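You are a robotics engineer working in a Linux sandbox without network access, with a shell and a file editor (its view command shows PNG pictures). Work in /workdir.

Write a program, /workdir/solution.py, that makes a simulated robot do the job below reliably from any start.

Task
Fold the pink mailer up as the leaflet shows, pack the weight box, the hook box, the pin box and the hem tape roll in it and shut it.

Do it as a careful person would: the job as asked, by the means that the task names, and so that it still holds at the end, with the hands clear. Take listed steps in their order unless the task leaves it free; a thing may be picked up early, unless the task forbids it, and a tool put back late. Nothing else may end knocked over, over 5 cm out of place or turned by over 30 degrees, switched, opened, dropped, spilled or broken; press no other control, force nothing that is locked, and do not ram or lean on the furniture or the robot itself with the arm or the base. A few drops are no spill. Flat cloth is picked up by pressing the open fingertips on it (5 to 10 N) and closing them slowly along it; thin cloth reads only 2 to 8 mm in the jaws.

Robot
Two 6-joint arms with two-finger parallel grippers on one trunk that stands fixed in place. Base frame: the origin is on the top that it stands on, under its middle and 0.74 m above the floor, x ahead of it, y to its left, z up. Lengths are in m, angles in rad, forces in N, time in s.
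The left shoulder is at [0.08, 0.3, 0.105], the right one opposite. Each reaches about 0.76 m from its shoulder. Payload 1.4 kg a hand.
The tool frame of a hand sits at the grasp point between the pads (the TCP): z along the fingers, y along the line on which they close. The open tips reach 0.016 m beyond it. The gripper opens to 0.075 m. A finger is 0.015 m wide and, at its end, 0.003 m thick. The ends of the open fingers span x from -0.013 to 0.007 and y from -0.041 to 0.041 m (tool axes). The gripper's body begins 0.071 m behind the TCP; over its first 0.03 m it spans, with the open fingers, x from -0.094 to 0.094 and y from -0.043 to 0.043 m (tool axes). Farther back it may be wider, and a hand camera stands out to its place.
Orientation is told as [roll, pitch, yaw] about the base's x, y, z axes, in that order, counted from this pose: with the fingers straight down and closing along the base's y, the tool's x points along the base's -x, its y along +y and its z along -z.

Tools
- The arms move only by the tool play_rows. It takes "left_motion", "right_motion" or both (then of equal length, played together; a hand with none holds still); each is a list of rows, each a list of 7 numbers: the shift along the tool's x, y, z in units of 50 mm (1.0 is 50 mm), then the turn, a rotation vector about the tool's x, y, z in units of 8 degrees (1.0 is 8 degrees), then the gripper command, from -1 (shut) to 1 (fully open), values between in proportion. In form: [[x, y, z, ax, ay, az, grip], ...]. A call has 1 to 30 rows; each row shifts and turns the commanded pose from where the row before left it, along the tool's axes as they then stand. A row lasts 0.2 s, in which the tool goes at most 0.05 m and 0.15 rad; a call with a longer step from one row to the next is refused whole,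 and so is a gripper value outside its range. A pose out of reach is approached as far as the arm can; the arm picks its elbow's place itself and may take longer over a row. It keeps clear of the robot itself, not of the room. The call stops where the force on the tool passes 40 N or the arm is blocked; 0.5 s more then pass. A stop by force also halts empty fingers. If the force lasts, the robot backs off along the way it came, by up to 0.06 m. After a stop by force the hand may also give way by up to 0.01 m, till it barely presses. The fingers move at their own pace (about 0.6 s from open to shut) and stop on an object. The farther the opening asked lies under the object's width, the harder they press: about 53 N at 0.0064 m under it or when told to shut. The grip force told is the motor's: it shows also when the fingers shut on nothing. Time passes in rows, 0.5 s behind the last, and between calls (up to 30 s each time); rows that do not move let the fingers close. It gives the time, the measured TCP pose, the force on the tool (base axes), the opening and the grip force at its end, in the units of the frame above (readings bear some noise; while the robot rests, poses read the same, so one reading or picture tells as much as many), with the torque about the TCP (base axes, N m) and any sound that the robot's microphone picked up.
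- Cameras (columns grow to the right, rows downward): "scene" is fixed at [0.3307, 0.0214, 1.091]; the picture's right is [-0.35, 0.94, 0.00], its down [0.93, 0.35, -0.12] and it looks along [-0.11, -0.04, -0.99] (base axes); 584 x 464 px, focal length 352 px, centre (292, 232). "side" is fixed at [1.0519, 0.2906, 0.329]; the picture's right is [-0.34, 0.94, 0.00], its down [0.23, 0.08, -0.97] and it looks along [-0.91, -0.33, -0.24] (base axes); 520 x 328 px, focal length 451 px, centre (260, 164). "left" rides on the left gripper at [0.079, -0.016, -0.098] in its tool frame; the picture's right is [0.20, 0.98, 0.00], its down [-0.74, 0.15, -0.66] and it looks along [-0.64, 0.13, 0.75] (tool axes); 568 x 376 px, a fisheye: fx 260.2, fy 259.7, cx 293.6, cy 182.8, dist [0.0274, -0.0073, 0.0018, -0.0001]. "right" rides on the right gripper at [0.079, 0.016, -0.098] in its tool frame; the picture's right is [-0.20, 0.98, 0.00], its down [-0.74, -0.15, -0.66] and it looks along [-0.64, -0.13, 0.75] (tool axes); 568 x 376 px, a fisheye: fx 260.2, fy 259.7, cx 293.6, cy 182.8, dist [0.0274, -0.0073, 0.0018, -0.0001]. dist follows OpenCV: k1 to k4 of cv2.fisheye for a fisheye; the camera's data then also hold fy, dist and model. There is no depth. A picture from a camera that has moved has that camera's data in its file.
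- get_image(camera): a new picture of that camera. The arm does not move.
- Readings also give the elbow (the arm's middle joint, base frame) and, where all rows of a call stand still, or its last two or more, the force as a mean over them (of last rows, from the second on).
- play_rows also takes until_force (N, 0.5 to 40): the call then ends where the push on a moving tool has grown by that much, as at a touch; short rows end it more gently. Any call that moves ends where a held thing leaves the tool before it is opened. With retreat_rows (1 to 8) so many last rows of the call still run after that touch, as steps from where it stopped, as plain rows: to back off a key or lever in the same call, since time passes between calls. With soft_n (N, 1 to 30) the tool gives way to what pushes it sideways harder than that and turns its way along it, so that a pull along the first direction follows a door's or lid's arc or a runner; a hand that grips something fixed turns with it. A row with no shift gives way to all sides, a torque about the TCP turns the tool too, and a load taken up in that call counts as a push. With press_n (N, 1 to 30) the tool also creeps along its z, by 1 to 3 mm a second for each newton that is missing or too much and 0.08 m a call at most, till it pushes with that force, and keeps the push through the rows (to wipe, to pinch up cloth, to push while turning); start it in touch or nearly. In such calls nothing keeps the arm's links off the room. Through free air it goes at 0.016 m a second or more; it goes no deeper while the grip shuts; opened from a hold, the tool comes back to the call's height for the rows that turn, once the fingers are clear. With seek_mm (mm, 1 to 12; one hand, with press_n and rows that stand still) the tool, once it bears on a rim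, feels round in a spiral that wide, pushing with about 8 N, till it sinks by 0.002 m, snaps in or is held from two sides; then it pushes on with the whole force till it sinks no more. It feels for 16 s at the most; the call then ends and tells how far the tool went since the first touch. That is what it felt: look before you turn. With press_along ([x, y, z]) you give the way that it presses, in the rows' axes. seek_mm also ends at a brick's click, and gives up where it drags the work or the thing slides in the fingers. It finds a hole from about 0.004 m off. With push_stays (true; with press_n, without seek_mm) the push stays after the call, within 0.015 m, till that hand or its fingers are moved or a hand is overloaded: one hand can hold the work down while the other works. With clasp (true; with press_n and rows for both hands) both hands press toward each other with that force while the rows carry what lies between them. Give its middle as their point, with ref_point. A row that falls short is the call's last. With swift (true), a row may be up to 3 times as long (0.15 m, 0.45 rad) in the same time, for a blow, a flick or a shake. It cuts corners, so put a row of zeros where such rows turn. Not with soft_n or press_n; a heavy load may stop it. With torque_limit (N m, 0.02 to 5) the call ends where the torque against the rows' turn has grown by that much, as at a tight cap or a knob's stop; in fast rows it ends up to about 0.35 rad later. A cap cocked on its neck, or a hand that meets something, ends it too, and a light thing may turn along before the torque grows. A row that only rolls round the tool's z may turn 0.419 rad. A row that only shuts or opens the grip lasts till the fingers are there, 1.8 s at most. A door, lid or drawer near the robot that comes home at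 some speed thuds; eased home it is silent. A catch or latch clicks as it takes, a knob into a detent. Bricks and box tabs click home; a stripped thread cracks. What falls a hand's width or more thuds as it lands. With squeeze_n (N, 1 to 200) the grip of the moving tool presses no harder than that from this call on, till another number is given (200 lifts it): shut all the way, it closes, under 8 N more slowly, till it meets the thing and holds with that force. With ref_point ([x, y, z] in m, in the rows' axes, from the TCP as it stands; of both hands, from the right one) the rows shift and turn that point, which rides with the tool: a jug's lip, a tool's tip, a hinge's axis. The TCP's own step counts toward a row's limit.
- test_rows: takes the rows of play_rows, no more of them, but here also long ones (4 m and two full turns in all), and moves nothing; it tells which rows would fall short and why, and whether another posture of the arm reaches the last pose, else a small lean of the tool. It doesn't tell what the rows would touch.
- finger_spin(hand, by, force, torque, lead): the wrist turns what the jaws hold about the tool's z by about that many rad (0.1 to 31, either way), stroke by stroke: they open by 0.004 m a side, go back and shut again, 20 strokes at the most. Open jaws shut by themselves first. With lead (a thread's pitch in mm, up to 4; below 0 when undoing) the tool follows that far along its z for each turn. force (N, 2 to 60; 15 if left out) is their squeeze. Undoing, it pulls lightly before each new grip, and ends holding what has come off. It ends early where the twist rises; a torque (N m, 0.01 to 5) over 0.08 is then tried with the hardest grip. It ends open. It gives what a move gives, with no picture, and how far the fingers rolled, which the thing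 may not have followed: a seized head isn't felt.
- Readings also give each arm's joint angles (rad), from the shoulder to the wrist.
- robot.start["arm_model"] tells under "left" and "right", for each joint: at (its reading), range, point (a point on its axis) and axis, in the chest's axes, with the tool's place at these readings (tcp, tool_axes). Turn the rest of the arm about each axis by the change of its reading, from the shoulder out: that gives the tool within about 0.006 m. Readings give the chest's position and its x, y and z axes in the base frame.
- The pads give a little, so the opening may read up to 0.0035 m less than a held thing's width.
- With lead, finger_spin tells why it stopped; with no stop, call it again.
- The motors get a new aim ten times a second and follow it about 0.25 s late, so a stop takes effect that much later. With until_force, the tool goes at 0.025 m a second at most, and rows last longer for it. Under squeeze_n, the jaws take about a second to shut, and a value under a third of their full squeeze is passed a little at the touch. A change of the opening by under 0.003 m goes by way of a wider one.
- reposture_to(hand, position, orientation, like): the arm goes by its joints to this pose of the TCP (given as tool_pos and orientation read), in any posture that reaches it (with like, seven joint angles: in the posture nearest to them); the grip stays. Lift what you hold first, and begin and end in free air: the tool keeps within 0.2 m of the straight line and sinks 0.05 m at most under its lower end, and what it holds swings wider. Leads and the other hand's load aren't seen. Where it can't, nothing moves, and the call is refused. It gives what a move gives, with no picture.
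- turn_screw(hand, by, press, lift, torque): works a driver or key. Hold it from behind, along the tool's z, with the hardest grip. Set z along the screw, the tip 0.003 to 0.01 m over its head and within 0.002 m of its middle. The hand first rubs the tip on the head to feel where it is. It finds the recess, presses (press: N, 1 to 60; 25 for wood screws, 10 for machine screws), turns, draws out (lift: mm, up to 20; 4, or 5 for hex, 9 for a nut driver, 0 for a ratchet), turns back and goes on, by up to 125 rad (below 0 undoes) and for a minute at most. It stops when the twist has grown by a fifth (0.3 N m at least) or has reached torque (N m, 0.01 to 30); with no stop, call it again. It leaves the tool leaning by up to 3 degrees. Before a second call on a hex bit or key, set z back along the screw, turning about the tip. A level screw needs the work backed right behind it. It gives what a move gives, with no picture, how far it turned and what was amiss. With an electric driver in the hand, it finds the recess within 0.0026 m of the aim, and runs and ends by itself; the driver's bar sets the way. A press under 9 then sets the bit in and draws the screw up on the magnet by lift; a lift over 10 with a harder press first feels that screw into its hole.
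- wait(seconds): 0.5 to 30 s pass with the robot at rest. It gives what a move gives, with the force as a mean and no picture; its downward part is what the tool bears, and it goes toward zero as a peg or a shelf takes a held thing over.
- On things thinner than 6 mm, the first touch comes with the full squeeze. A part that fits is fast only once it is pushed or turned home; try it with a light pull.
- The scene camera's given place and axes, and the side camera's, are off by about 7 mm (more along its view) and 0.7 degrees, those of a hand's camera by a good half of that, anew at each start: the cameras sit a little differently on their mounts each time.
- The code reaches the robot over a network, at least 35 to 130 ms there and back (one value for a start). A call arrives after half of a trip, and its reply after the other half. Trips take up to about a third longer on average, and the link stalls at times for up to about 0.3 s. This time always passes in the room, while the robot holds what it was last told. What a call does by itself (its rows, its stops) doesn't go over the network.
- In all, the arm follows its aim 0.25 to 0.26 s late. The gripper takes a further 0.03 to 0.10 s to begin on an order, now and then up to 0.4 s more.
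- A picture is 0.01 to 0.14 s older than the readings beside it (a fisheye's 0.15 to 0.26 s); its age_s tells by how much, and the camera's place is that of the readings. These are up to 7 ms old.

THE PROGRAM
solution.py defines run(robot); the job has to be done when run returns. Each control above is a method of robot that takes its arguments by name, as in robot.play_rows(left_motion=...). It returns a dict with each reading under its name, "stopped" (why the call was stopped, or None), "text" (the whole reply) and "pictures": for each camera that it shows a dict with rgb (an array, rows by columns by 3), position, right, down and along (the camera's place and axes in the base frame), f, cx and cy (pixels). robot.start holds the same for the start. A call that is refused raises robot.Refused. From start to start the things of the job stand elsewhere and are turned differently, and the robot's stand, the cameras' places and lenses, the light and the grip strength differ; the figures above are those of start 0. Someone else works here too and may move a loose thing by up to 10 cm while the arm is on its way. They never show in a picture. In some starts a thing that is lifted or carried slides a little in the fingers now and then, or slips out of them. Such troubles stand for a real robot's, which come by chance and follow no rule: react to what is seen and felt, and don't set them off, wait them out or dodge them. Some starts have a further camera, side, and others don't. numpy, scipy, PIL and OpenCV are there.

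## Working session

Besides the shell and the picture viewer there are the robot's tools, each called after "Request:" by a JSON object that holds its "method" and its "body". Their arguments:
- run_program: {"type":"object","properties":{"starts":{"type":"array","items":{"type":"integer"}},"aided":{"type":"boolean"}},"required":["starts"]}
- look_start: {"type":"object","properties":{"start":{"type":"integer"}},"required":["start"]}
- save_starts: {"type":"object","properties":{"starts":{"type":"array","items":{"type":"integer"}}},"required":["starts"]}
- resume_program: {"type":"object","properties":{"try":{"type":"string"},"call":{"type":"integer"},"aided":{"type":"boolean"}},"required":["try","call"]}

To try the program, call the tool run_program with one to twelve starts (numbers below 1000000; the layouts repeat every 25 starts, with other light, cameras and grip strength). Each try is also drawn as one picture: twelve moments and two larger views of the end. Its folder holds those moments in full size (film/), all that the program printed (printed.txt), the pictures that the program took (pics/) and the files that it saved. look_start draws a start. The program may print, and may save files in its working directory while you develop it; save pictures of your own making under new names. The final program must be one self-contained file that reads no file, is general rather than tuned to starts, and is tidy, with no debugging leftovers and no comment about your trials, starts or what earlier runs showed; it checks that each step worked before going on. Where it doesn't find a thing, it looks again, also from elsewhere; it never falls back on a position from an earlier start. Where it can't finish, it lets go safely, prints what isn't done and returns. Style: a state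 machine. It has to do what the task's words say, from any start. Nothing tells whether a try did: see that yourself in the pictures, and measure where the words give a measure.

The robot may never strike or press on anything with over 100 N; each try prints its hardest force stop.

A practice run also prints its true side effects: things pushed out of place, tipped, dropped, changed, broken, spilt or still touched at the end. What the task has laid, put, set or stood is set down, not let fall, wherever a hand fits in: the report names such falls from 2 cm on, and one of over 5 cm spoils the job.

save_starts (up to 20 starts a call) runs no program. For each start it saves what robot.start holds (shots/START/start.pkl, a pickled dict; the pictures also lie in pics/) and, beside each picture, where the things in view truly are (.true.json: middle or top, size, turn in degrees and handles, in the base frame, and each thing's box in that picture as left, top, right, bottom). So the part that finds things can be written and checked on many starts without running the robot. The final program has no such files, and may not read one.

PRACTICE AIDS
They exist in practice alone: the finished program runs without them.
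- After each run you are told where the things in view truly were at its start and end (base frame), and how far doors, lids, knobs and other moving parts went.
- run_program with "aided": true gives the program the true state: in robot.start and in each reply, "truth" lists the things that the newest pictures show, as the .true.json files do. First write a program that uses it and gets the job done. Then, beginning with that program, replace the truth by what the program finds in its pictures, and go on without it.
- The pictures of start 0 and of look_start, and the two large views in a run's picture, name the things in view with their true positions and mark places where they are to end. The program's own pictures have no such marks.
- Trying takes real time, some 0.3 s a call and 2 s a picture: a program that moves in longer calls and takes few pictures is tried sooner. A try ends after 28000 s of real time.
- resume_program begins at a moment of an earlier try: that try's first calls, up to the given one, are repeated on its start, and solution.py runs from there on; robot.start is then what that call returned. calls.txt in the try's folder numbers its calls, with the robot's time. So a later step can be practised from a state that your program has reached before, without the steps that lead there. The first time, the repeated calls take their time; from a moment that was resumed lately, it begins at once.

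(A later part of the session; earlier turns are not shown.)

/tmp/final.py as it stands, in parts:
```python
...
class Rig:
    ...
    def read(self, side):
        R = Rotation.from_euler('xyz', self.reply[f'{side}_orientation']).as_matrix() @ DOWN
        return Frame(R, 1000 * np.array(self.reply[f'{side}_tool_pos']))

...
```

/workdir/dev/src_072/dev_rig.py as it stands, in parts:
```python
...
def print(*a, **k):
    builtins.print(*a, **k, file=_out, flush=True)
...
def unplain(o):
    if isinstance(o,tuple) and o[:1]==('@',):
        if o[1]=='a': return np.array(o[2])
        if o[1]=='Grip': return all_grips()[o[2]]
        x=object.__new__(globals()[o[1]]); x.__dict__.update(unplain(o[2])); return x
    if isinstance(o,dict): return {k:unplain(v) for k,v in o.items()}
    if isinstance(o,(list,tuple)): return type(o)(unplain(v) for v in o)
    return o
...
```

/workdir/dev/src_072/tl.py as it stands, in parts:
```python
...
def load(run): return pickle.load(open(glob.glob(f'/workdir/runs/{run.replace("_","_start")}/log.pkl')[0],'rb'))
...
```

```bash
cd /workdir/src; cat d_sight.py d_things.py
```

```text
# ---------------------------------------------------------------- seeing the mailer

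FIELD = np.radians(60)
UNLIKELY = 1200.0
POST = np.array([(0, 0, 12, 47), (0, 0, 45, 36)] + [(0, 0, z, 25) for z in range(70, 700, 22)], float)
FOOT_BALLS = np.array([(base[0] + x, base[1] + y, 0, 24) for base in BASE.values()
                       for x in (-20, 20) for y in range(-80, 81, 20)], float)
FINGER_ENDS = np.array([(4.5, -39.8, 15), (4.5, 39.8, 15)])
# A hand camera's offsets: the shift and turn of its mount, the joints' bias and the shift of the arm's foot.
CALIBRATION_DOUBT = {'scene': np.r_[5, 5, 9, np.radians([0.42] * 3)],
                     **dict.fromkeys(SIDES, np.r_[[3.0] * 3, np.radians([0.3] * 3 + [2.0] * 6), [2.5] * 3])}


class Picture:
    """A picture, its lens and the camera's place."""

    def __init__(self, camera, data):
        self.camera, self.rgb = camera, np.asarray(data['rgb'], np.float32)
        axes = Rotation.from_matrix(np.column_stack([data['right'], data['down'], data['along']])).as_matrix()
        self.place = self.reported = Frame(axes, 1000 * np.array(data['position']))
        self.focal, self.centre = vec(data['f'], data.get('fy', data['f'])), vec(data['cx'], data['cy'])
        self.fisheye = np.r_[data['dist'][::-1], 1] if data.get('model') == 'fisheye' else None
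        self.shape = self.rgb.shape[:2]
        red, green, blue = cv2.split(cv2.GaussianBlur(self.rgb, (0, 0), 0.6))
        clipped = (red > 248) & (green < 222) & (blue > 0.86 * green)
        self.glaring = camera != 'scene'
        self.tint = (np.where(clipped, np.maximum(red, 1.4 * green), red) + blue - 2 * green) / (0.25 * green + 25)
        self.tint += np.clip((blue - 0.9 * green) / 10, 0, 1) * np.clip((green - 205) / 20, 0, 1) * (red > 246) * self.glaring
        self.pink = np.clip((self.tint - 0.15) / 0.45, 0, 1) * (red < 3.2 * green + 25)
        self.hidden = (red < 60) & (np.abs(self.tint) < 0.3)
        self.wobble = np.r_[[0.4] * 3, np.radians([0.03] * 3)] if camera == 'scene' else np.r_[[3.2] * 3, np.radians([0.6] * 3)]

    def project(self, points, place=None):
        local = (place or self.place).local(points)
        if self.fisheye is None:
            return local[..., :2] / local[..., 2:] * self.focal + self.centre
        off = np.hypot(local[..., 0], local[..., 1]) + 1e-9
        angle = np.minimum(np.arctan2(off, local[..., 2]), 2.2)
        return local[..., :2] * (angle * np.polyval(self.fisheye, angle ** 2) / off)[..., None] * self.focal + self.centre

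    def hide(self, balls):
        """Mark where balls (centre and radius) of the robot may hide something, and what lies outside the lens's field."""
        mask = np.zeros(self.shape, np.uint8)
        if self.fisheye is not None:
            cv2.circle(mask, tuple(int(v) for v in self.centre), int(FIELD * self.focal[0]) + 100, 1, 200)
        local = self.place.local(balls[:, :3])
        away = np.linalg.norm(local, axis=1)
        seen = (away > balls[:, 3] + 25) & (local[:, 2] > 0.1 * away)
        spread = np.tan(np.arcsin(balls[seen, 3] / away[seen])) * (1 if self.fisheye is not None else (away / local[:, 2])[seen])
        for (u, v), radius in zip(self.project(balls[seen, :3]), spread * self.focal[0]):
            cv2.circle(mask, (round(u), round(v)), round(radius) + 2, 1, -1)
        self.covered = mask > 0
        self.hidden = (cv2.dilate(self.hidden.astype(np.uint8), np.ones((3, 3))) | mask) > 0
        self.evidence = np.where(self.hidden & (self.pink < 0.8), 0, 2 * self.pink - 1).astype(np.float32)

    def sample(self, image, pixels, outside=0):
        pixels = np.float32(pixels).reshape(len(pixels), -1, 2)
        return cv2.remap(image, pixels, None, cv2.INTER_LINEAR, borderMode=cv2.BORDER_CONSTANT, borderValue=outside)

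    def from_above(self, frame, half_size, step):
        """Pixels of a grid on a level plane, x along the columns and y along the rows."""
        x, y = np.meshgrid(*(np.arange(-half, half + step / 2, step) for half in half_size))
        return np.float32(self.project(frame(np.dstack([x, y, 0 * x]))))

    def grain(self, point):
        """The size (mm) of a pixel at a point."""
        return np.linalg.norm(point - self.place.p) / self.focal[0]


def edge_marks(spacing):
    """Points along the panels' edges on the flat blank, the edges' directions there, and the panels' numbers."""
    marks = [(a + (b - a) * share, unit(b - a), number) for number, panel in enumerate(PANELS.values())
             for a, b in zip(panel.outline, np.roll(panel.outline, -1, 0))
             for count in [int(np.linalg.norm(b - a) / spacing) + 1] for share in (np.arange(count) + 0.5) / count]
    return [np.array(column) for column in zip(*marks)]


def carried_by(crease, name):
    return name is not None and (name == crease or carried_by(crease, PANELS[name].parent))


MARKS, MARK_WAYS, MARK_PANELS = edge_marks(7)
CARRIED = np.array([[carried_by(crease, name) for crease in CREASES] for name in PANELS])
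RIMS = np.vstack([panel.rim for panel in PANELS.values()])
RIM_PANELS = np.concatenate([[number] * len(panel.rim) for number, panel in enumerate(PANELS.values())])
RIM_ENDS = np.flatnonzero(np.diff(RIM_PANELS)) + 1


def stacked_frames(mailer):
    frames = mailer.panel_frames().values()
    return np.array([frame.R for frame in frames]), np.array([frame.p for frame in frames])


def card_rims(mailer, depth=0.0):
    R, p = stacked_frames(mailer)
    return np.einsum('nij,nj->ni', R[RIM_PANELS], RIMS + EZ * depth) + p[RIM_PANELS]


def silhouette(picture, rims, place=None):
    mask = np.zeros(picture.shape, np.uint8)
    for points in rims:
        for outline in np.split(np.int32(np.round(picture.project(points, place) * 16)), RIM_ENDS):
            cv2.fillPoly(mask, [outline], 1, cv2.LINE_4, 4)
    return mask


def overlap(picture, rims, place=None):
    """How much more pink than other things (square mm) there is where the mailer would be."""
    mask = silhouette(picture, [rims], place)
    return cv2.mean(picture.evidence, mask)[0] * cv2.countNonZero(mask) * picture.grain(rims[0]) ** 2


def agreement(picture, mailer):
    """The share of the mailer's unhidden outline that is filled with pink, from -1 to 1."""
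    evidence = picture.evidence[silhouette(picture, [card_rims(mailer)]) > 0]
    return evidence.sum() / (np.abs(evidence).sum() + 1e-9)


def climb(score, start, doubt, rounds=(1, 0.7, 0.35)):
    """Values near the start for which the score is high, found one at a time."""
    def gain(values):
        return score(values) - 60 * (((values - start) / np.maximum(doubt, 1e-9)) ** 2).sum()

    best, most = start, gain(start)
    for scale in rounds:
        for k in np.flatnonzero(doubt):
            trials = [best + np.eye(len(best))[k] * doubt[k] * scale * share for share in (-2, -1.2, -0.5, 0.5, 1.2, 2)]
            most, best = max([(most, best)] + [(gain(trial), trial) for trial in trials], key=lambda pair: pair[0])
    return best


def outline_errors(picture, mailer, reach):
    """How far (pixels) the pink region's edge lies from the mailer's outline, with the weight of each finding,
    and how the outline moves with the mailer's values and with the camera's place."""
    R, p = stacked_frames(mailer)
    points = np.einsum('nij,nj->ni', R[MARK_PANELS], MARKS) + p[MARK_PANELS]
    pixels = picture.project(points)
    slopes = np.stack([picture.project(points + axis * 0.1) - pixels for axis in np.eye(3)], 2) * 10
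    along = np.einsum('nij,njk,nk->ni', slopes, R[MARK_PANELS], MARK_WAYS)
    length = np.linalg.norm(along, axis=1) + 1e-9
    across = along[:, ::-1] * [1, -1] / length[:, None]
    mark, across = np.tile(np.arange(len(MARKS)), 2), np.vstack([across, -across])
    slope = np.einsum('ni,nij->nj', across, slopes[mark])
    pixels = pixels[mark] + across * np.abs((slope * R[MARK_PANELS[mark], :, 2]).sum(1, keepdims=True)) * CARD / 2
    mask = np.float32(silhouette(picture, [card_rims(mailer, depth) for depth in (-CARD / 2, CARD / 2)]))
    free = picture.sample(mask, pixels[:, None] + across[:, None] * vec(2.2, 4.5)[:, None], 1).max(1) < 0.3
    mark, across, slope, pixels = mark[free], across[free], slope[free], pixels[free]
    if not len(mark):
        return np.zeros(0), np.zeros(0), np.zeros((0, 3 + len(CREASES))), np.zeros((0, 6))

    steps = np.arange(-reach - 3, reach + 3.1, 0.5)
    line = pixels[:, None] + across[:, None] * steps[:, None]
    pink, hidden = picture.sample(picture.pink, line), picture.sample(np.float32(picture.hidden), line, 1)
    drop = (pink[:, 3:-9] - pink[:, 9:-3]) * (np.maximum(hidden[:, 9:-3], hidden[:, 12:]) < 0.3)
    best = (drop * np.exp(-(steps[6:-6] / reach) ** 2 / 2)).argmax(1)
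    rows = np.arange(len(best))[:, None]
    tint = picture.sample(picture.tint, line)[rows, best[:, None] + np.arange(13)]
    fall = np.maximum(tint[:, :-2] - tint[:, 2:], 0) ** 2 + 1e-9
    errors = steps[best + 6] + fall @ np.arange(-2.5, 2.6, 0.5) / fall.sum(1)
    weights = (drop[rows[:, 0], best] > 0.5) * np.minimum(1, length[mark] * 7 / 8)

    points = points[mark]
    axes = np.einsum('nij,nj->ni', R[1:], [PANELS[name].axis for name in CREASES])
    hinges = np.einsum('nij,nj->ni', R[1:], [PANELS[name].hinge for name in CREASES]) + p[1:]
    folding = (np.cross(points[:, None] - hinges, slope[:, None]) * axes).sum(2) * CARRIED[MARK_PANELS[mark]]
    turning = np.cross(points - mailer.frame.p, slope)[:, 2:]
    return (errors, weights, np.hstack([slope[:, :2], np.radians(np.hstack([turning, folding]))]),
            -np.hstack([slope, np.cross(points - picture.place.p, slope)]))


def nudged(place, nudge):
    """A place shifted, and turned about itself, in the base's axes."""
    return Frame(turn(nudge[3:]) @ place.R, place.p + nudge[:3])


class Eyes:
    """The cameras, with what is known of the errors in their mounts and in the arms' joints."""

    def __init__(self, rig):
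        self.rig = rig
        self.offsets = {camera: np.zeros(len(doubt)) for camera, doubt in CALIBRATION_DOUBT.items()}
        self.fingers = {}
        self.lenses = {side: Picture(side, rig.robot.start['pictures'][side]) for side in SIDES}
        self.mounts = {side: rig.read(side).inverse() @ self.lenses[side].reported for side in SIDES}

    def place(self, picture, offsets):
        if picture.camera == 'scene':
            return nudged(picture.reported, offsets)
        mount = self.mounts[picture.camera]
        joints = joints_of(picture.camera, picture.reported @ mount.inverse())
        return Frame(p=offsets[12:]) @ tool_frame(picture.camera, joints + offsets[6:12]) @ nudged(mount, offsets[:6])

    def find_fingers(self, pictures):
        """Where the open fingers' ends are in a hand's pictures: what stays dark in all of them."""
        side, found = pictures[0].camera, []
        bright = np.max([picture.rgb.sum(2) for picture in pictures], 0)
        for end in pictures[0].project(FINGER_ENDS, self.mounts[side]):
            grid = np.mgrid[-35:35:0.5, -30:50:0.5].transpose(1, 2, 0) + end
            values = pictures[0].sample(bright, grid)
            finger, behind = np.percentile(values[:, -8:], 8), np.percentile(values, 55)
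            patches = cv2.connectedComponents(np.uint8(values < 0.6 * finger + 0.4 * behind))[1]
            dark = grid[patches == 1 + np.bincount(patches[:, -8:].ravel())[1:].argmax()]
            found.append(dark[dark[:, 1] < dark[:, 1].min() + 1.6].mean(0))
        self.fingers[side] = np.array(found)

    def finger_errors(self, side):
        """How far (pixels) the fingers' ends are from where they should show, and how they move with the offsets."""
        offsets = self.offsets[side]
        here, *there = (self.lenses[side].project(FINGER_ENDS, nudged(self.mounts[side], (offsets + step)[:6])).ravel()
                        for step in np.eye(len(offsets) + 1, len(offsets), -1) * 1e-4)
        return self.fingers[side].ravel() - here, (np.array(there) - here).T * 1e4

    def take(self, camera, clutter=(), data=None):
        """A new picture; `clutter` is balls round things that may hide the card."""
        picture = Picture(camera, data or self.rig.call('get_image', camera=camera)['pictures'][camera])
        picture.place = self.place(picture, self.offsets[camera])
        arms = [np.c_[arm_balls(side, self.rig.joints(side), self.rig.gap(side))[0], RADII + (1 if side == camera else 6)]
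                for side in SIDES]
        if camera != 'scene':
            own = SIDES.index(camera)
            tool = picture.place @ nudged(self.mounts[camera], self.offsets[camera][:6]).inverse()
            arms[own] = np.c_[tool(hand_balls(camera, self.rig.gap(camera))[0]),
                              RADII[:HAND_COUNT] + 1][:-len(CAMERA)]
        picture.hide(np.vstack([*arms, POST, FOOT_BALLS, *clutter]))
        return picture

    def calibration_slopes(self, picture):
        """How the camera's place changes with each of its offsets."""
        offsets = self.offsets[picture.camera]
        here = self.place(picture, offsets)
        there = [self.place(picture, offsets + step) for step in np.eye(len(offsets)) * 1e-4]
        return np.array([np.r_[place.p - here.p, turn_vector(place.R @ here.R.T)] for place in there]).T * 1e4

    def settle(self, pictures, mailer, expected, doubt, calibrating=False, reaches=(9, 7, 5, 4, 3, 3, 3)):
        """Fit the mailer's outline to the pictures' edges, and with `calibrating` the cameras' and joints' offsets too.

        Each picture's place may wobble a little. Returns the mailer and how uncertain each of its values remains.
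        """
        cameras = list(self.offsets) if calibrating else []
        doubts = [doubt] + [CALIBRATION_DOUBT[camera] for camera in cameras] + [picture.wobble for picture in pictures]
        spans = np.split(np.arange(sum(map(len, doubts))), np.cumsum([len(part) for part in doubts])[:-1])
        prior = np.diag(1 / np.maximum(np.concatenate(doubts), 1e-4) ** 2)
        for reach in reaches:
            centres = [self.place(picture, self.offsets[picture.camera]) for picture in pictures]
            wobbles = [np.r_[picture.place.p - centre.p, turn_vector(picture.place.R @ centre.R.T)]
                       for picture, centre in zip(pictures, centres)]
            now = np.concatenate([mailer.values - expected.values] + [self.offsets[camera] for camera in cameras] + wobbles)
            now[2] = wrap(now[2])
            findings = []
            for picture, span in zip(pictures, spans[1 + len(cameras):]):
                errors, weights, by_mailer, by_camera = outline_errors(picture, mailer, reach)
                slopes = np.zeros((len(errors), len(now)))
                slopes[:, spans[0]], slopes[:, span] = by_mailer, by_camera
                if calibrating:
                    slopes[:, spans[1 + cameras.index(picture.camera)]] = by_camera @ self.calibration_slopes(picture)
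                findings.append((errors, weights, slopes))
            for side in self.fingers if calibrating else ():
                errors, slopes = self.finger_errors(side)
                findings.append((errors / 5, np.full(4, 100.0), slopes / 5 @ np.eye(len(now))[spans[1 + cameras.index(side)]]))
            errors, weights, slopes = (np.concatenate(column) for column in zip(*findings))
            step = np.zeros(len(now))
            for _ in range(4):
                trusted = slopes.T * weights / (1 + ((errors - slopes @ step) / (reach / 3)) ** 2) / 1.5 ** 2
                information = trusted @ slopes + prior
                step = np.linalg.solve(information, trusted @ errors - prior @ now)
            mailer = Mailer.of(mailer.values + step[spans[0]])
            for camera, span in zip(cameras, spans[1:]):
                self.offsets[camera] = self.offsets[camera] + step[span]
            for picture, wobble, span in zip(pictures, wobbles, spans[1 + len(cameras):]):
                picture.place = nudged(self.place(picture, self.offsets[picture.camera]), wobble + step[span])
        self.note = [(round(float(w.sum())), round(float(np.median(np.abs(e[w > 0]))), 2) if w.any() else None) for e, w, _ in findings]  #DEV
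        return mailer, np.sqrt(np.diag(np.linalg.inv(information)))[spans[0]]

    def search(self, picture, mailer, yaws, reach):
        """The place, within reach of the mailer's own, at which it fits the scene picture best, folded as it is."""
        def halved(image):
            return cv2.resize(np.float32(image), None, fx=0.5, fy=0.5, interpolation=cv2.INTER_AREA)

        padded, best = cv2.copyMakeBorder(halved(picture.evidence), *[60] * 4, cv2.BORDER_CONSTANT), (-np.inf,)
        middle = mailer.frame.p
        for yaw in yaws:
            mask = silhouette(picture, [card_rims(mailer.moved(Frame.flat(*middle[:2], yaw)))])
            left, top, width, height = cv2.boundingRect(mask)
            scores = cv2.matchTemplate(padded, halved(mask[top:top + height, left:left + width]), cv2.TM_CCORR)
            near = cv2.circle(np.zeros(scores.shape, np.uint8), (left // 2 + 60, top // 2 + 60),
                              round(reach / picture.grain(middle) / 2), 1, -1)
            _, score, _, corner = cv2.minMaxLoc(scores, near)
            best = max(best, (score, yaw, *(picture.project(middle) + 2 * (vec(*corner) - 60) - (left, top))))
        ray = picture.place.R @ np.r_[(best[2:] - picture.centre) / picture.focal, 1]
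        return mailer.moved(Frame.flat(*(picture.place.p - ray * picture.place.p[2] / ray[2])[:2], best[1]))

    def fit(self, pictures, guesses, doubt):
        """The mailer as the pictures show it, near the best of some guesses; the first guess is the likeliest."""
        def score(values):
            rims = card_rims(Mailer.of(values))
            return sum(overlap(picture, rims) for picture in pictures)

        coarse = np.where(doubt > np.r_[3, 3, 1.5, [5] * len(CREASES)], doubt, 0)
        found = [climb(score, guess.values, coarse) for guess in guesses]
        best = np.argmax([score(values) - UNLIKELY * bool(rank) for rank, values in enumerate(found)])
        mailer = Mailer.of(found[best])
        rims = card_rims(mailer)
        for picture in pictures:
            if picture.camera != 'scene':
                centre = self.place(picture, self.offsets[picture.camera])
                shift = climb(lambda shift: overlap(picture, rims, Frame(p=shift) @ centre), np.zeros(3), picture.wobble[:3])
                picture.place = Frame(p=shift) @ centre
        return self.settle(pictures, mailer, guesses[best], doubt)[0]

    def track(self, pictures, guesses, doubt):
        """Like `fit`, but the mailer is looked for farther afield if it is not where it should be."""
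        scene, mailer = pictures[0], self.fit(pictures, guesses, doubt)
        self.more = round(agreement(scene, mailer), 2)  #DEV
        if agreement(scene, mailer) < 0.88:
            yaws = guesses[0].frame.yaw + np.arange(-60, 61, 8)
            elsewhere = [self.search(scene, guess, yaws, 190) for guess in guesses]
            other = self.fit(pictures, elsewhere, np.r_[12, 12, 5, np.where(doubt[3:] > 5, 20, doubt[3:])])
            gain = overlap(scene, card_rims(other)) - overlap(scene, card_rims(mailer))
            return other if gain > UNLIKELY else self.fit(pictures, guesses, doubt)
        return mailer

    def moved(self, earlier, later, mailer):
        """Whether the mailer lies elsewhere in the later of two scene pictures."""
        before, after = (self.fit([scene], [mailer], np.r_[20, 20, 6, [0] * len(CREASES)]) for scene in (earlier, later))
        return agreement(later, after) < 0.8 or np.abs(card_rims(after) - card_rims(before)).max() > 6

    def stray(self, picture):
        """How far a fitted picture shows its hand's fingertips to be from where the joints put them."""
        centre = self.place(picture, self.offsets[picture.camera])
        tip = (centre @ self.mounts[picture.camera].inverse())(TIP)
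        return picture.place(centre.local(tip)) - tip

    def inform_arm(self, side, stray=0.0):
        self.rig.correct(side, self.offsets[side][6:12], self.offsets[side][12:] + stray)

    def calibrate(self, pictures, blank):
        """Find the errors of cameras and joints from pictures of the flat blank."""
        rims = card_rims(blank)
        for side in SIDES:
            self.find_fingers([picture for picture in pictures if picture.camera == side])
        for picture in pictures:
            if picture.camera != 'scene':
                def turned(degrees):
                    return picture.place @ Frame(turn(np.radians(degrees)))
                picture.place = turned(climb(lambda degrees: overlap(picture, rims, turned(degrees)),
                                             np.zeros(3), np.full(3, 4.0), (1, 0.6, 0.4, 0.2)))
        doubt = np.r_[20, 20, 2, [0] * len(CREASES)]
        wobbles = [picture.wobble * (1 if picture.camera == 'scene' else 0.35) for picture in pictures]
        for picture in pictures:
            picture.wobble = np.r_[[15.0] * 3, np.radians([5.0] * 3)]
            self.settle([picture], blank, blank, 0 * doubt, reaches=(14, 10, 7, 5, 4))
        for picture, wobble in zip(pictures, wobbles):
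            picture.wobble = wobble
        blank, _ = self.settle(pictures, blank, blank, doubt, True, (6, 6, 5, 4, 3, 3))
        for side in SIDES:
            self.inform_arm(side)
        return blank

    def showing(self, side, pose, points):
        """The share of some points that a hand's camera would have in clear view from a pose."""
        lens = self.lenses[side]
        u, v = (lens.project(points, pose @ self.mounts[side]) - lens.centre).T
        return np.mean((v > 15 - lens.centre[1]) & (v < 15 + 0.5 * np.abs(u)) & (np.hypot(u, v) < 0.95 * FIELD * lens.focal[0]))


# ---------------------------------------------------------------- seeing the table and the things on it

TRAY_SIZE, TRAY_FLOOR, TRAY_RIM = (205, 160), 5.0, 9.0
MAT_MARGIN = 13.0


def ramp(values, low, high):
    return np.clip((values - low) / (high - low), 0, 1)


def colour_share(picture, colour):
    """How much each pixel looks like a colour, from 0 to 1."""
    bright = picture.rgb.max(2) + 8
    red, green, blue = cv2.split(picture.rgb / bright[..., None])
    tests = {'green': lambda: ramp(green - np.maximum(red, blue), 0, 0.08),
             'wood': lambda: ramp(green - blue, 0.08, 0.16) * ramp(red - green, 0.04, 0.12),
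             'blue': lambda: ramp(blue - np.maximum(red, 0.8 * green), 0.08, 0.22),
             'yellow': lambda: ramp(green - blue, 0.3, 0.45) * ramp(red - green, -0.1, -0.03),
             'red': lambda: ramp(red - green, 0.33, 0.48) * ramp(green - blue, 0.25, 0.15),
             'white': lambda: ramp(blue, 0.57, 0.69) * ramp(np.minimum(red, green), 0.76, 0.82) * ramp(bright, 80, 130)}
    return np.float32(tests[colour]())


def plan_view(pictures, colours, frame, half_size, step):
    """The colours on a level plane, as the pictures show it between them."""
    total, count = 0, 1e-6
    for picture in pictures:
        pixels = picture.from_above(frame, half_size, step)
        seen = picture.sample(np.float32(~picture.covered), pixels)[..., None]
        total = total + seen * np.dstack([picture.sample(colour_share(picture, colour), pixels) for colour in colours])
        count = count + seen
    return np.float32(total / count)


def locate(pictures, colours, pattern, centre, reach, rounded=False):
    """How well a pattern fits at best within reach of a point, and its placement there.

    The pattern gives, for points (x, y) and the line of sight's slant, a list of regions with the weight of each colour.
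    """
    half = max(pattern.size) * 0.6 + 22
    frame, yaws = Frame(p=centre), np.arange(0, 360, 10)
    for step in (max(pattern.size) / 36, max(pattern.size) / 100):
        count = int(half / step)
        plan = plan_view(pictures, colours, frame, [(count + int(reach / step)) * step] * 2, step)
        y, x = np.mgrid[-count:count + 1, -count:count + 1] * step
        best, sight = (-np.inf,), frame.p - pictures[0].place.p
        for yaw in yaws[:1] if rounded else yaws:
            regions = pattern(x * cosd(yaw) + y * sind(yaw), y * cosd(yaw) - x * sind(yaw), sight @ about(EZ, yaw) / -sight[2])
            stamp = sum(region[..., None] / region.sum() * vec(*weights) for region, weights in regions)
            _, score, _, corner = cv2.minMaxLoc(cv2.matchTemplate(plan, np.float32(stamp), cv2.TM_CCORR))
            best = max(best, (score, yaw, *corner))
        frame = Frame(p=frame(np.r_[(vec(*best[2:]) - int(reach / step)) * step, 0]))
        reach, yaws = 7 * step, best[1] + np.add.outer((0, 180), np.arange(-8, 8.1, 1)).ravel()
    return best[0], Frame(about(EZ, best[1]), frame.p)


class Pattern:
    """What a thing of a size looks like from above."""

    def __init__(self, kind, size):
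        self.kind, self.size, self.height = kind, size[:2], size[2] if kind in ('label', 'underside') else 0

    def __call__(self, x, y, slant):
        length, width = self.size
        beyond = np.min([np.maximum(np.abs(x + depth * slant[0]) - length / 2, np.abs(y + depth * slant[1]) - width / 2)
                         for depth in np.linspace(0, self.height, 5)], 0)
        inside, around = beyond < 0, (beyond > 1) & (beyond < 9)
        if self.kind == 'tray':
            return [(inside & (beyond > -12), (0.3, -0.3)), (inside, (0.2, -0.5)), (around, (-0.3, 0.5))]
        if self.kind == 'ring':
            radius = np.hypot(x, y) / length
            return [((radius > 0.27) & (radius < 0.49), (1,)), (radius < 0.22, (-0.6,)),
                    ((radius > 0.52) & (radius < 0.68), (-0.6,))]
        if self.kind == 'underside':
            return [(inside, (0.8, -0.5)), (around, (-0.8, 0))]
        label = (np.abs(x) < 0.43 * length) & (y > -0.41 * width) & (y < 0.19 * width)
        return [(label, (-0.4, 0.6)), (inside & ~label, (0.7, -0.3)), (around, (-0.2, -0.1))]


def find_tray(pictures):
    score, frame = locate(pictures, ('wood', 'green'), Pattern('tray', TRAY_SIZE), vec(250, 0, TRAY_RIM), 650)
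    if score < 0.45:
        raise Trouble('the tray is not to be seen')
    return Frame.flat(*frame.p[:2], frame.yaw)


def find_edge(pictures, blank):
    """The table's edge in front of the blank, as a frame whose y axis points onto the table."""
    frame, step = blank @ Frame(p=(0, -260, 0)), 2.0
    green = plan_view(pictures, ['green'], frame, (260, 120), step)[::-1, :, 0]
    rows = np.cumsum(green - 0.5, 0).argmax(0)
    points = np.column_stack([np.arange(len(rows)) * step - 260, 120 - (rows + 0.5) * step])[rows > 0]
    offsets = points[:, 1] - np.arange(-0.2, 0.2, 0.01)[:, None] * points[:, 0]
    lines = (np.abs(offsets[:, ::8, None] - offsets[:, None]) < 3).reshape(-1, len(points))
    if len(points) < 80 or lines.sum(1).max() < 80:
        raise Trouble('the table\'s edge is not to be seen')
    slope, offset = np.polyfit(*points[lines[lines.sum(1).argmax()]].T, 1)
    return frame @ Frame.flat(0, offset - MAT_MARGIN, np.degrees(np.arctan(slope)))


class Notion:
    """A thing to pack: its size and colour, its place in the box and whether the fingers close along its length."""

    def __init__(self, size, colour, place, lengthwise):
        self.size, self.colour, self.place, self.lengthwise = vec(*size), colour, Frame(p=(*place, CARD)), lengthwise
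        self.width = size[0] if lengthwise else size[1]
        self.wide, self.shut = min(FULL_GAP, self.width + 24), self.width - 10
        self.round = size[0] == size[1]

    def find(self, pictures, near, reach):
        """Its placement, with the origin under its middle, if it shows within reach of a point on what it stands on."""
        top = near + EZ * self.size[2]
        colours = ['white'] if self.round else [self.colour, 'white']
        for kind in ['ring'] if self.round else ['label', 'underside']:
            score, frame = locate(pictures, colours, Pattern(kind, self.size), top, reach, self.round)
            self.score = score  #DEV
            if score > (0.62 if kind == 'underside' else 0.48):
                return Frame(p=-EZ * self.size[2]) @ frame
        return None

    def block(self, frame):
        return frame, self.size * [-0.5, -0.5, 0], self.size * [0.5, 0.5, 1]

    def outline(self):
        """Points round its underside, in its own frame."""
        return np.array([(x, y, 0) for x in (-0.5, 0, 0.5) for y in (-0.5, 0, 0.5)]) * self.size

    def grips(self):
        """Hand poses in the thing's own frame."""
        cameras = (90, -90) if self.lengthwise else (0, 180)
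        return [at_tip(lean(camera, tilt, camera), vec(0, 0, self.size[2] - 11))
                for camera in cameras for tilt in (-36, -24, -12, 0, 12)]


NOTIONS = {
    'weight box': Notion((72, 46, 18), 'blue', (-41, 2), False),
    'hook box': Notion((68, 46, 20), 'yellow', (41, 2), False),
    'pin box': Notion((60, 40, 18), 'red', (-32, -27), True),
    'hem tape roll': Notion((48, 48, 20), 'white', (36, -26), True),
}
```

```bash
cd /workdir/src; cat > /tmp/tray.py <<'E'
import sys
sys.argv=['x']+sys.argv[1:]
__name__='x'; exec(open('/workdir/src/tl.py').read())
L=load(sys.argv[1]); last=None
for e in L:
    if e['name']=='start': continue
    st=unplain(e['state']); t=st['spy']['things'].get('notions order tray')
    if t is None: continue
    v=np.r_[np.array(t['centre'][:2])*1e3,t['yaw']]
    if last is None or np.abs(v-last).max()>3:
        m=st['spy']['things']['pink mailer']; T=st['job']['tray']
        print(e['n'],e['name'],v.round(),'mailer',(np.array(m['centre'][:2])*1e3).round(),round(m['yaw']),'believed',T and (T[0].p.round(),round(T[0].yaw))); last=v
E
for s in 100 112; do echo $s; python3 /tmp/tray.py 073_$s; done
```

```text
100
1 get_image [402. 228. -46.] mailer [  92. -106.] 45 believed None
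109 play_rows [333. 296. -79.] mailer [207. -49.] -117 believed (array([400., 230.,   0.]), 134)
182 play_rows [304. 326. -97.] mailer [274. -41.] -75 believed (array([400., 230.,   0.]), 134)
112
1 get_image [402. 207. 173.] mailer [  92. -106.] 45 believed None
180 play_rows [398. 216. 169.] mailer [233. -56.] -74 believed (array([400., 207.,   0.]), 173)
```

View /workdir/runs/073_start100/film.png

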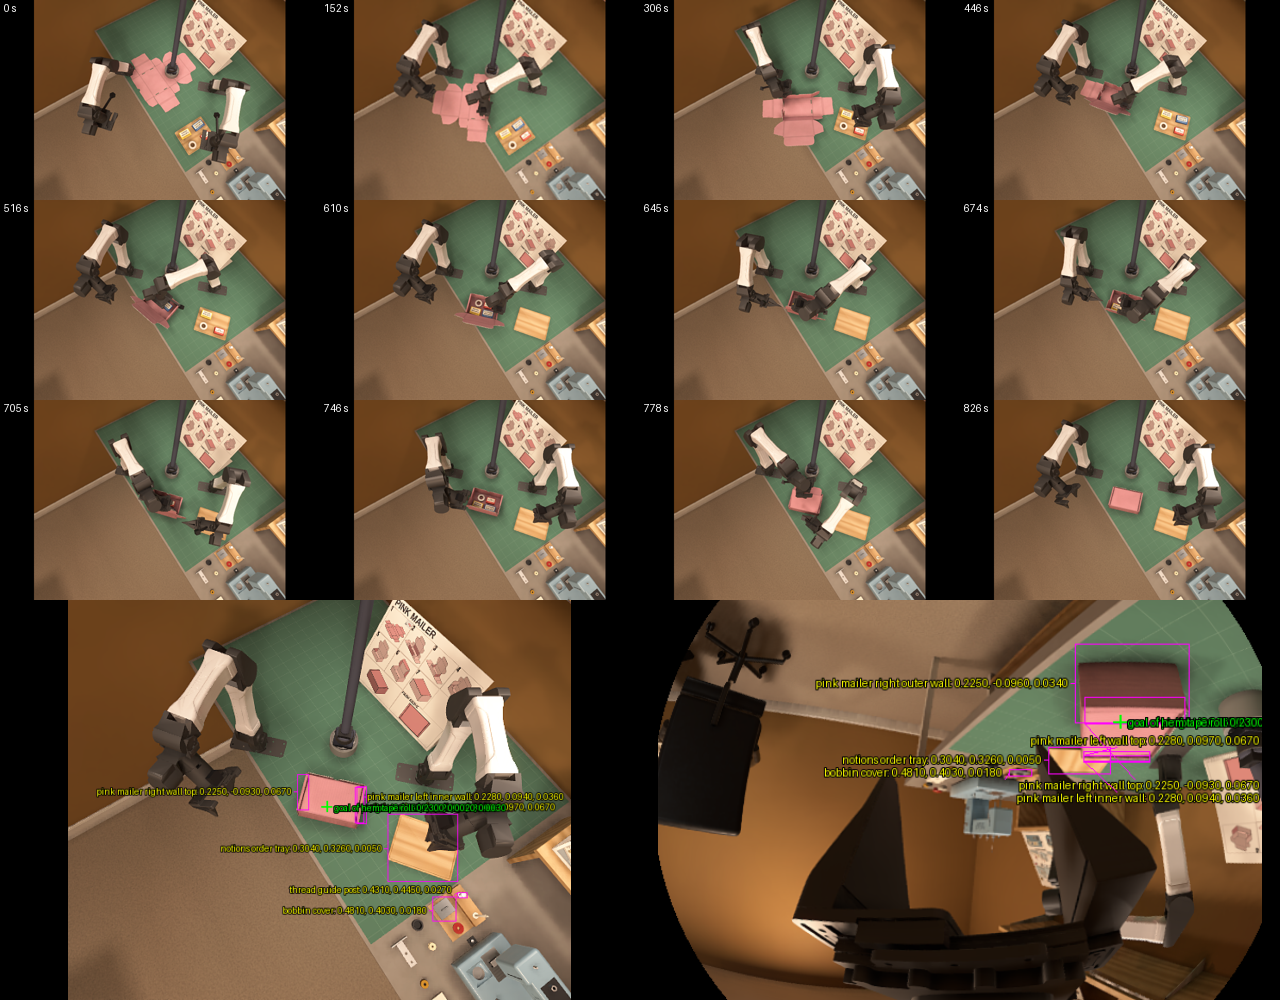

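```bash
cd /workdir/src; sed -n 1,60p ../runs/073_start100/out.txt | cut -c1-200; ls ../runs/073_start100/pics | awk -F_ '$1>=85 && $1<=115' | grep -v json | tr '\n' ' '; cat /tmp/cs.py
```

```text
survey the table
   @ 0 0 0
   gauge [-1.6  6. ] -0.4 edges 36 0.9 [0, 0, 1, -1, -1, 2] [-2, 0, 1, 2, -2, 3]
    spot 45 hem tape roll scene [-1.4 -4.1] 0.95 tilt 0 [494. -35.   5.]
    spot 45 weight box scene [ 99.6 -10.7] 0.54 tilt 0 [418.  69.   5.]
    spot 45 pin box scene [-1.3 -5. ] 0.86 tilt 0 [496.  67.   5.]
fold up the front wall
   @ 1 45 70
   stroke left 1 0 0 24>-165 c21 | 24>-135 c18
   press 1 1 24>-106 c16
   stroke right 16 0 0 0 0 0 0 0 1 3 4 4 0 0 0 36>110 c-151 | 48>114 c-151 | 60>117 c-150 | 48>114 c-151 | 36>110 c-151
  [81 t=125]  [183, -145] 43.0 tilt 0 fw=90 lfe=-26 rfe=-26
fold up the back wall
   @ 2 81 125
   station 51 56 [195. -35.] 245 [25, 17]
   way 48
   legs 60.0 [('left', '32>-160 c-6', [-50.0, -57.0, 35.0], 11), ('right', '16>165 c1', [-50.0, -67.0, 36.0], 5)]
  [90 t=143]  [189, -151] 43.0 tilt 0 fw=104
  [99 t=155]  [260, -31] -173.0 tilt 0 fw=90
  [108 t=168]  [261, -30] -173.0 tilt 0 fw=86
   press 12 12 24>-87 c47
   stroke right 47 0 0 0 1 1 1 1 1 5 11 10 0 0 0 60>77 c140 | 60>92 c141 | 60>92 c162 | 60>107 c-176 | 60>122 c-144 | 60>122 c-156 | 60>122 c-171 | 60>107 c-176 | 48>98 c157
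  [132 t=218]  [207, -49] -117.0 tilt 0 bw=75 lid=-25
fold in the right front ear
   @ 3 132 218
   station 3 21 [240.   5.] 290 [10, 0]
   way 26
   legs 0.0 [('left', '30>6 c177', [-50.0, -67.0, 36.0], 5)]
   stroke right 13 1 3 0 0 0 0 0 1 2 0 0 48>107 c90 | 48>89 c98 | 36>85 c125 | 36>107 c122
  [157 t=256]  [242, -6] -71.0 tilt 1 rfe=94
fold in the right back ear
   @ 4 157 256
   station 52 46 [230. -75.] 270 [38, 0]
   way 6
   legs 0.0 [('left', '30>6 c177', [-50.0, -67.0, 36.0], 3)]
   stroke right 37 0 3 2 1 1 1 0 3 3 0 0 60>106 c100 | 48>109 c135 | 48>91 c138 | 48>73 c137 | 48>55 c132 | 48>37 c143 | 48>37 c163 | 48>37 c-168 | 48>37 c-133
  [172 t=291] {'rbe': -13} [232, -75] -89.0 tilt 0 bw=58 rbe=86
fold in the left front ear
   @ 5 172 291
   station 9 26 [270. -35.] 285 [16, 0]
   way 3
   legs 21.0 [('left', '30>6 c177', [-50.0, -67.0, 36.0], 3), ('right', '30>173 c2', [50.0, -67.0, 36.0], 1)]
  [177 t=298] {'rbe': -13} [274, -41] -75.0 tilt 0 
  [185 t=306] {'rbe': -13} [274, -41] -75.0 tilt 0 
  [190 t=311] {'rbe': -11} [274, -41] -75.0 tilt 0 
   stroke left 16 1 2 1 0 0 0 1 0 0 0 0 36>-75 c0 | 36>-52 c23 | 36>-52 c43 | 36>-75 c39 | 48>-75 c57 | 48>-75 c87 | 48>-75 c122
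  [193 t=317] {'rbe': -10} [274, -41] -75.0 tilt 0 
  [199 t=329] {'rbe': -10} [275, -42] -75.0 tilt 0 lfe=86
fold in the left back ear
   @ 6 199 329
   station 54 55 [250. -95.] 285 [46, 0]
   way 4
   legs 0.0 [('right', '30>173 c2', [50.0, -67.0, 36.0], 3)]
  [204 t=342] {'rbe': -8} [254, -96] -74.0 tilt 2 
   stroke left 47 15 7 4 3 0 0 0 0 0 0 0 60>-74 c179 | 48>-74 c-168 | 48>-74 c-151 | 48>-56 c-146 | 48>-38 c-140 | 48>-38 c-159 | 48>-38 c175 | 48>-38 c141 | 48>-20 c133
  [213 t=359]  [252, -99] -75.0 tilt 1 lbe=92
roll in the left wall
   @ 7 213 359
   station 54 61 [230. -65.] 255 [29, 23]
   way 1
085_scene.png 086_right.png 093_scene.png 094_left.png 095_right.png 099_scene.png 100_left.png 103_scene.png 104_left.png 105_right.png 109_scene.png 110_left.png 111_right.png 113_scene.png 114_left.png 115_right.png import sys,glob,cv2,numpy as np,os
run=glob.glob(f'/workdir/runs/{sys.argv[1]}')[0]; a,b=map(int,sys.argv[2:4]); cams=sys.argv[4].split(',') if len(sys.argv)>4 else ['scene']
step=int(sys.argv[5]) if len(sys.argv)>5 else 1
fs=[f for f in sorted(glob.glob(run+'/pics/*.png')) if a<=int(os.path.basename(f).split('_')[0])<=b and os.path.basename(f)[:-4].split('_')[1] in cams][::step]
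ims=[]
for f in fs:
    im=cv2.imread(f)
    if "scene" in f:
        import json; d=json.load(open(f[:-3]+"json")); v=np.array([.22,-.03,0])-d["position"]; u=[np.dot(v,d[k]) for k in ("right","down","along")]; im=cv2.getRectSubPix(im,(360,270),(d["cx"]+d["f"]*u[0]/u[2],d["cy"]+d["f"]*u[1]/u[2]))
    im=cv2.resize(im,(400,300) if len(fs)<=12 else (320,240),interpolation=cv2.INTER_AREA); cv2.putText(im,os.path.basename(f)[:-4],(4,16),0,.55,(0,255,255),2); ims.append(im)
c=4 if len(fs)<=12 else 5
while len(ims)%c: ims.append(0*ims[0])
cv2.imwrite('/tmp/cs.png',np.vstack([np.hstack(ims[i:i+c]) for i in range(0,len(ims),c)])); print(len(fs))
```

```bash
cd /workdir/src; python3 /tmp/cs.py 073_start100 80 115 scene,left; python3 tl.py 073_100 88 110 fw lr; ls /workdir/runs/073_start100/film
```

```text
13
91 276 5 172 t1 fw=100 | l -54 -62 37 (113 292 -2) F 53 34 57 g2 | r -108 269 192 (0 1 -1) F 1 1 4 g0  
92 259 -26 -173  fw=102 | l -56 -61 35 (-34 -12 2) F -11 1 -20 g2 | r -55 259 192 (0 1 -1) F 1 1 4 g0  
96 259 -26 -173  fw=90 | l -27 -47 77 (-24 -8 -40) F -13 1 -29 g40 | r -56 256 189 (0 1 -2) F 1 1 4 g0  
100 259 -26 -173  fw=90? | l -123 -295 188 (94 250 -109) F -78 107 -332 g40 | r -56 256 190 (0 1 -2) F 1 1 4 g0  
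101 259 -26 -173  fw=90 | l -123 -295 188 (2 0 0) F 0 0 2 g40 | r -38 -68 85 (-18 330 104) F -3 23 18 g40  
104 260 -26 -173  fw=86 | l -121 -295 188 (2 0 0) F 0 0 2 g40 | r -48 -65 36 (14 -5 48) F 6 4 21 g2  
105 260 -25 -173  fw=86 | l -121 -294 188 (2 0 0) F 0 0 2 g40 | r -47 -66 37 (-1 4 -1) F -1 0 -3 g2  
109 206 -44 -117 t1 fw=83 | l -353 -23 190 (1 -1 0) F 0 -1 2 g40 | r -50 -72 36 (-72 116 -1) F 4 11 -19 g2  
00_0s.png
01_152s.png
02_306s.png
03_446s.png
04_516s.png
05_610s.png
06_645s.png
07_674s.png
08_705s.png
09_746s.png
10_778s.png
11_826s.png
```

View /tmp/cs.png

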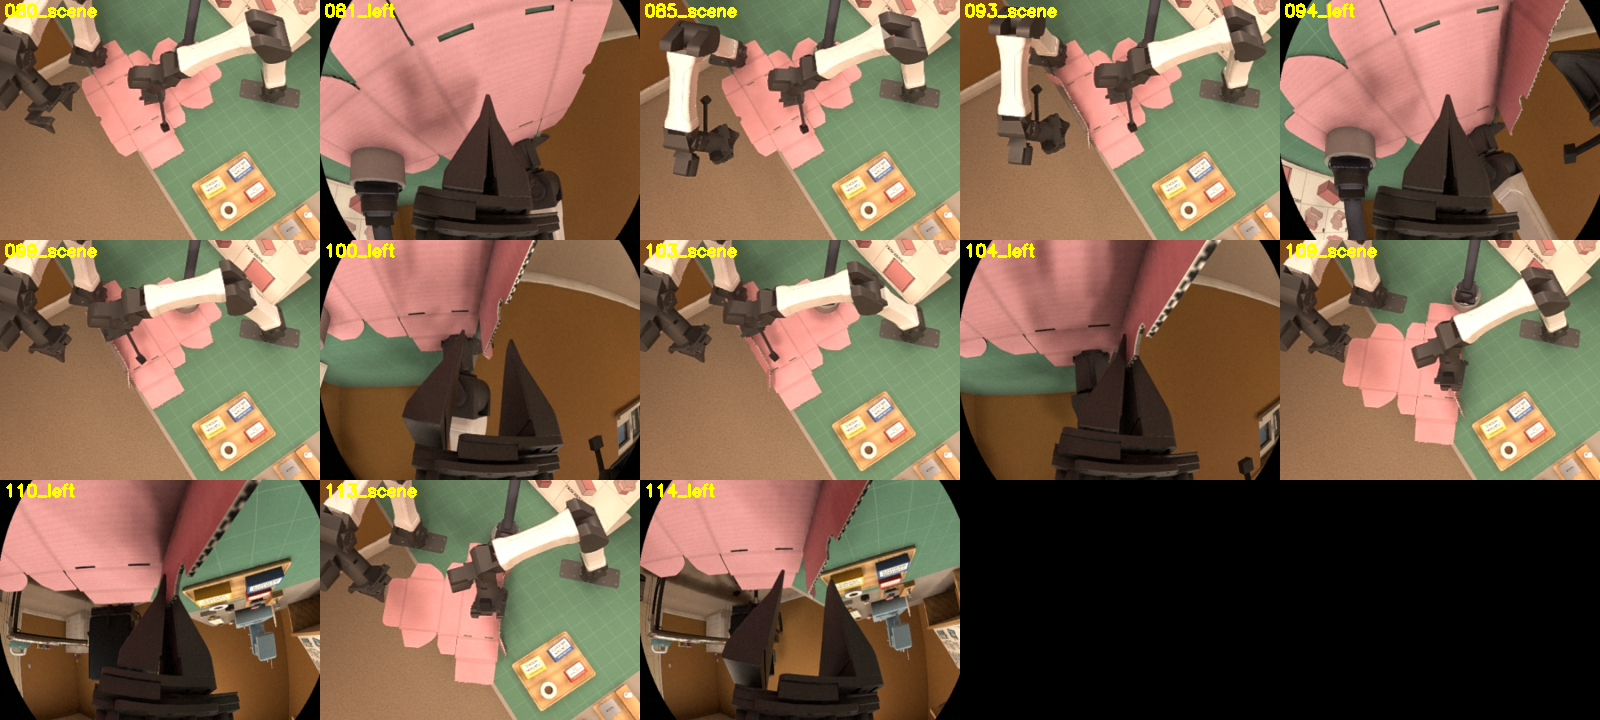

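```bash
cd /workdir/src; python3 /tmp/cs.py 073_start100 113 150 scene,right; sed -n 112,135p ../runs/073_start100/calls.txt | cut -c1-150
```

```text
14
112 172.1 s get_image
113 174.5 s play_rows
114 174.6 s get_image
115 174.7 s get_image
116 174.8 s get_image
117 178.1 s play_rows
118 181.8 s play_rows
119 182.0 s get_image
120 182.2 s get_image
121 185.2 s play_rows
122 191.5 s play_rows
123 191.6 s get_image
124 191.7 s get_image
125 198.6 s play_rows
126 203.2 s play_rows
127 211.8 s wait
128 216.5 s play_rows
129 218.5 s play_rows
130 218.6 s get_image
131 218.7 s get_image
132 218.8 s get_image
133 225.2 s play_rows
134 227.1 s play_rows
135 227.2 s get_image
```

View /tmp/cs.png

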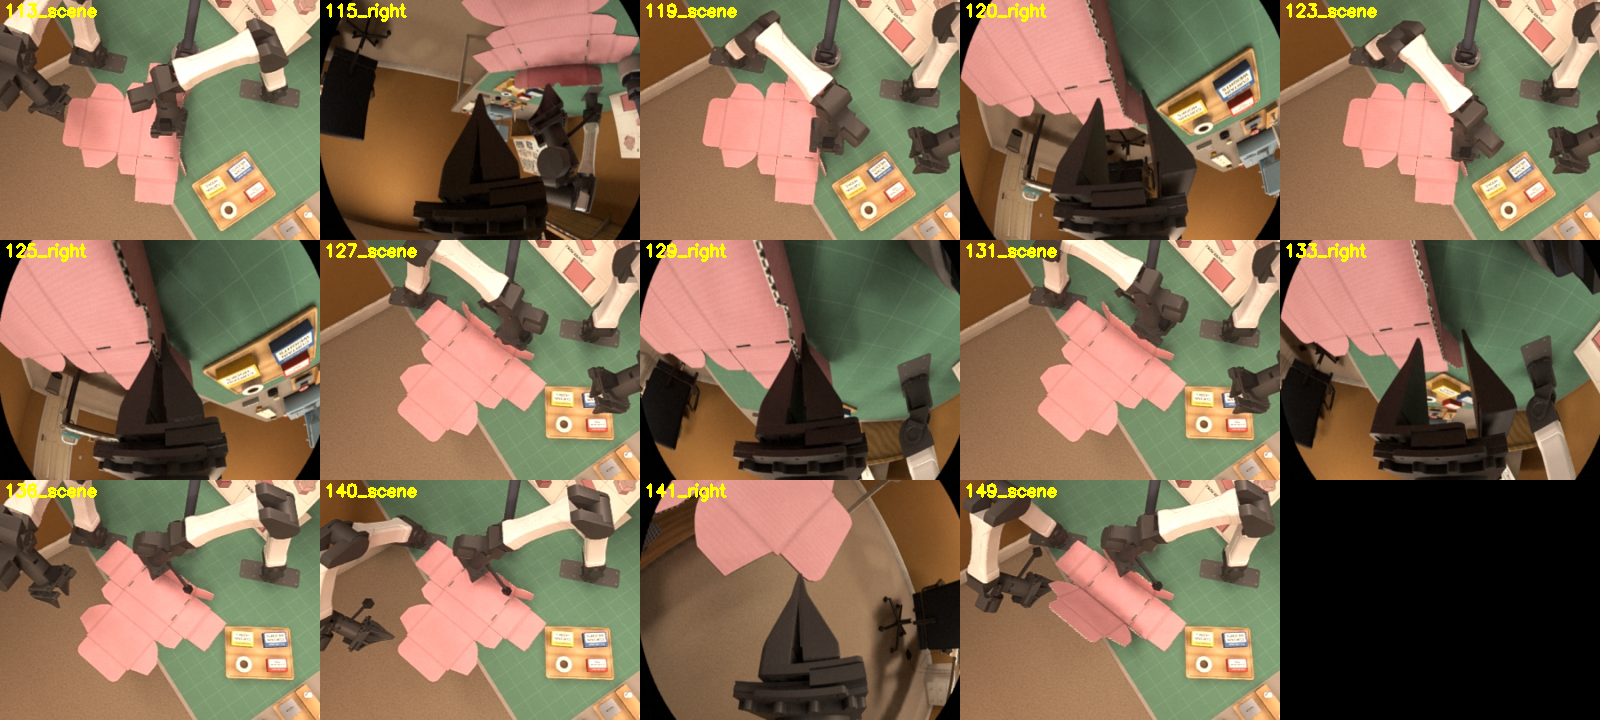

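```bash
cd /workdir/src; awk '/fold in the left front ear/{p=1} /roll in the left/{p=0} p' ../runs/073_start115/out.txt | cut -c1-260 | sed -E 's/\[stopped.*//' | head -40; python3 tl.py 073_115 186 216 fw,lfe,rfe lr
```

```text
fold in the left front ear
   @ 5 185 296
   station 1 9 [293.3 -53.9] 275 [9, 0]
   legs 0.0 [('right', '16>165 c1', [50.0, -67.0, 36.0], 1)]
   stroke left 11 1 2 0 0 0 0 0 0 0 0 0 48>-84 c48 | 48>-66 c72 | 48>-84 c77 | 48>-84 c113
   ! 202 stopped in row 8 (left hand): the force on the tool passed its limit at 40 N (the readings are from after the stop); the commanded pose is now the measured one ['stopped in row 8 (left hand): the force on the tool passed its limit at 40 N (the reading
   in ['fold_ear', 'run', 'move', 'play']
  the arm was held up: stopped in row 8 (left hand): the force on the tool passed its limit at 40 N (the readings are from after the stop); the commanded pose is now the measured one
  [210 t=326] {'lfe': 104} [287, -54] -84.0 tilt 0 
fold in the left back ear
   @ 6 216 331
   station 53 44 [295.4 -52.9] 275 [44, 0]
   legs 0.0 [('right', '30>173 c2', [50.0, -67.0, 36.0], 1)]
  [219 t=341] {'lfe': 105} [287, -54] -84.0 tilt 0 
  [224 t=345] {'lfe': 105} [285, -53] -84.0 tilt 0 
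   stroke left 45 15 7 1 3 0 0 0 0 0 0 0 60>-84 c169 | 48>-84 c-178 | 60>-84 c-177 | 48>-66 c-156 | 48>-48 c-150 | 48>-48 c-169 | 48>-48 c165 | 48>-48 c131 | 48>-30 c123
  [233 t=361]  [284, -54] -84.0 tilt 0 lbe=93
186 296 -54 -85  fw=86 lfe=-33 rfe=91 | l -78 -68 76 (28 5 -41) F 19 6 -34 g40 | r 80 54 89 (0 1 2) F 2 -4 5 g0  
190 296 -54 -85  fw=86 lfe=-33? rfe=91 | l -327 80 186 (250 -150 -107) F 134 108 -307 g40 | r 80 53 91 (0 0 2) F 2 -4 5 g0  
191 296 -54 -85  fw=86 lfe=-33 rfe=91 | l -328 79 186 (-1 -1 2) F -1 -1 3 g40 | r 63 -67 80 (21 121 10) F -18 25 -41 g40  
194 297 -54 -85  fw=86 lfe=-33 rfe=91 | l -328 78 186 (-1 -1 2) F -1 -1 3 g40 | r 52 -68 33 (9 1 54) F 9 -10 47 g2  
195 296 -53 -85 t1 fw=85 lfe=-33 rfe=91 | l -327 79 186 (-1 -1 2) F -1 -1 3 g40 | r 52 -68 34 (-1 2 2) F 0 0 -2 g2  
199 296 -54 -85 t1 fw=85 lfe=-33 rfe=91 | l -125 -127 29 (-204 205 160) F -324 -62 308 g0 | r 50 -68 33 (-1 0 2) F 0 0 2 g2  
202 297 -54 -85 t1 fw=85 lfe=-5 rfe=91 | l -138 -76 19 (13 -48 15) F -29 -24 35 g0 | r 51 -68 33 (-2 -1 2) F 0 0 2 g2  STOP
203 297 -54 -85 t1 fw=85 lfe=12 rfe=91 | l -138 -71 21 (-1 -5 -2) F -1 -2 2 g24 | r 51 -68 33 (0 0 0) F 0 0 0 g2  
204 297 -54 -85 t1 fw=85 lfe=12 rfe=91 | l -138 -71 21 (-1 -5 -2) F 2 0 -3 g24 | r 51 -68 33 (0 0 0) F 0 0 0 g2  
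205 297 -54 -85 t1 fw=85 lfe=-1 rfe=91 | l -175 -90 49 (37 13 -31) F 80 45 -85 g24 | r 51 -68 33 (0 0 0) F 0 0 0 g2  
206 297 -54 -85  fw=85 lfe=-1 rfe=91 | l -176 -90 49 (2 2 3) F -3 -1 4 g24 | r 51 -68 33 (0 0 0) F 0 0 0 g26  
207 297 -54 -85  fw=85 lfe=-1 rfe=91 | l -176 -90 49 (2 2 2) F -3 -1 4 g24 | r 66 -72 81 (-15 4 -48) F -8 10 -41 g26  
211 297 -54 -85  fw=85 lfe=-1 rfe=91 | l -179 -93 39 (2 2 2) F -3 -1 4 g24 | r 65 -72 82 (-3 0 0) F 0 -1 3 g26  
212 297 -54 -85  fw=85 lfe=-1 rfe=91 | l -329 76 183 (152 -167 -142) F 115 103 -272 g24 | r 65 -72 82 (-2 0 0) F 0 -1 2 g26  
213 297 -54 -85  fw=85? lfe=-1? rfe=91 | l -330 76 183 (1 1 5) F -1 -1 4 g24 | r 233 28 186 (-166 -100 -108) F -91 100 -263 g26  
```

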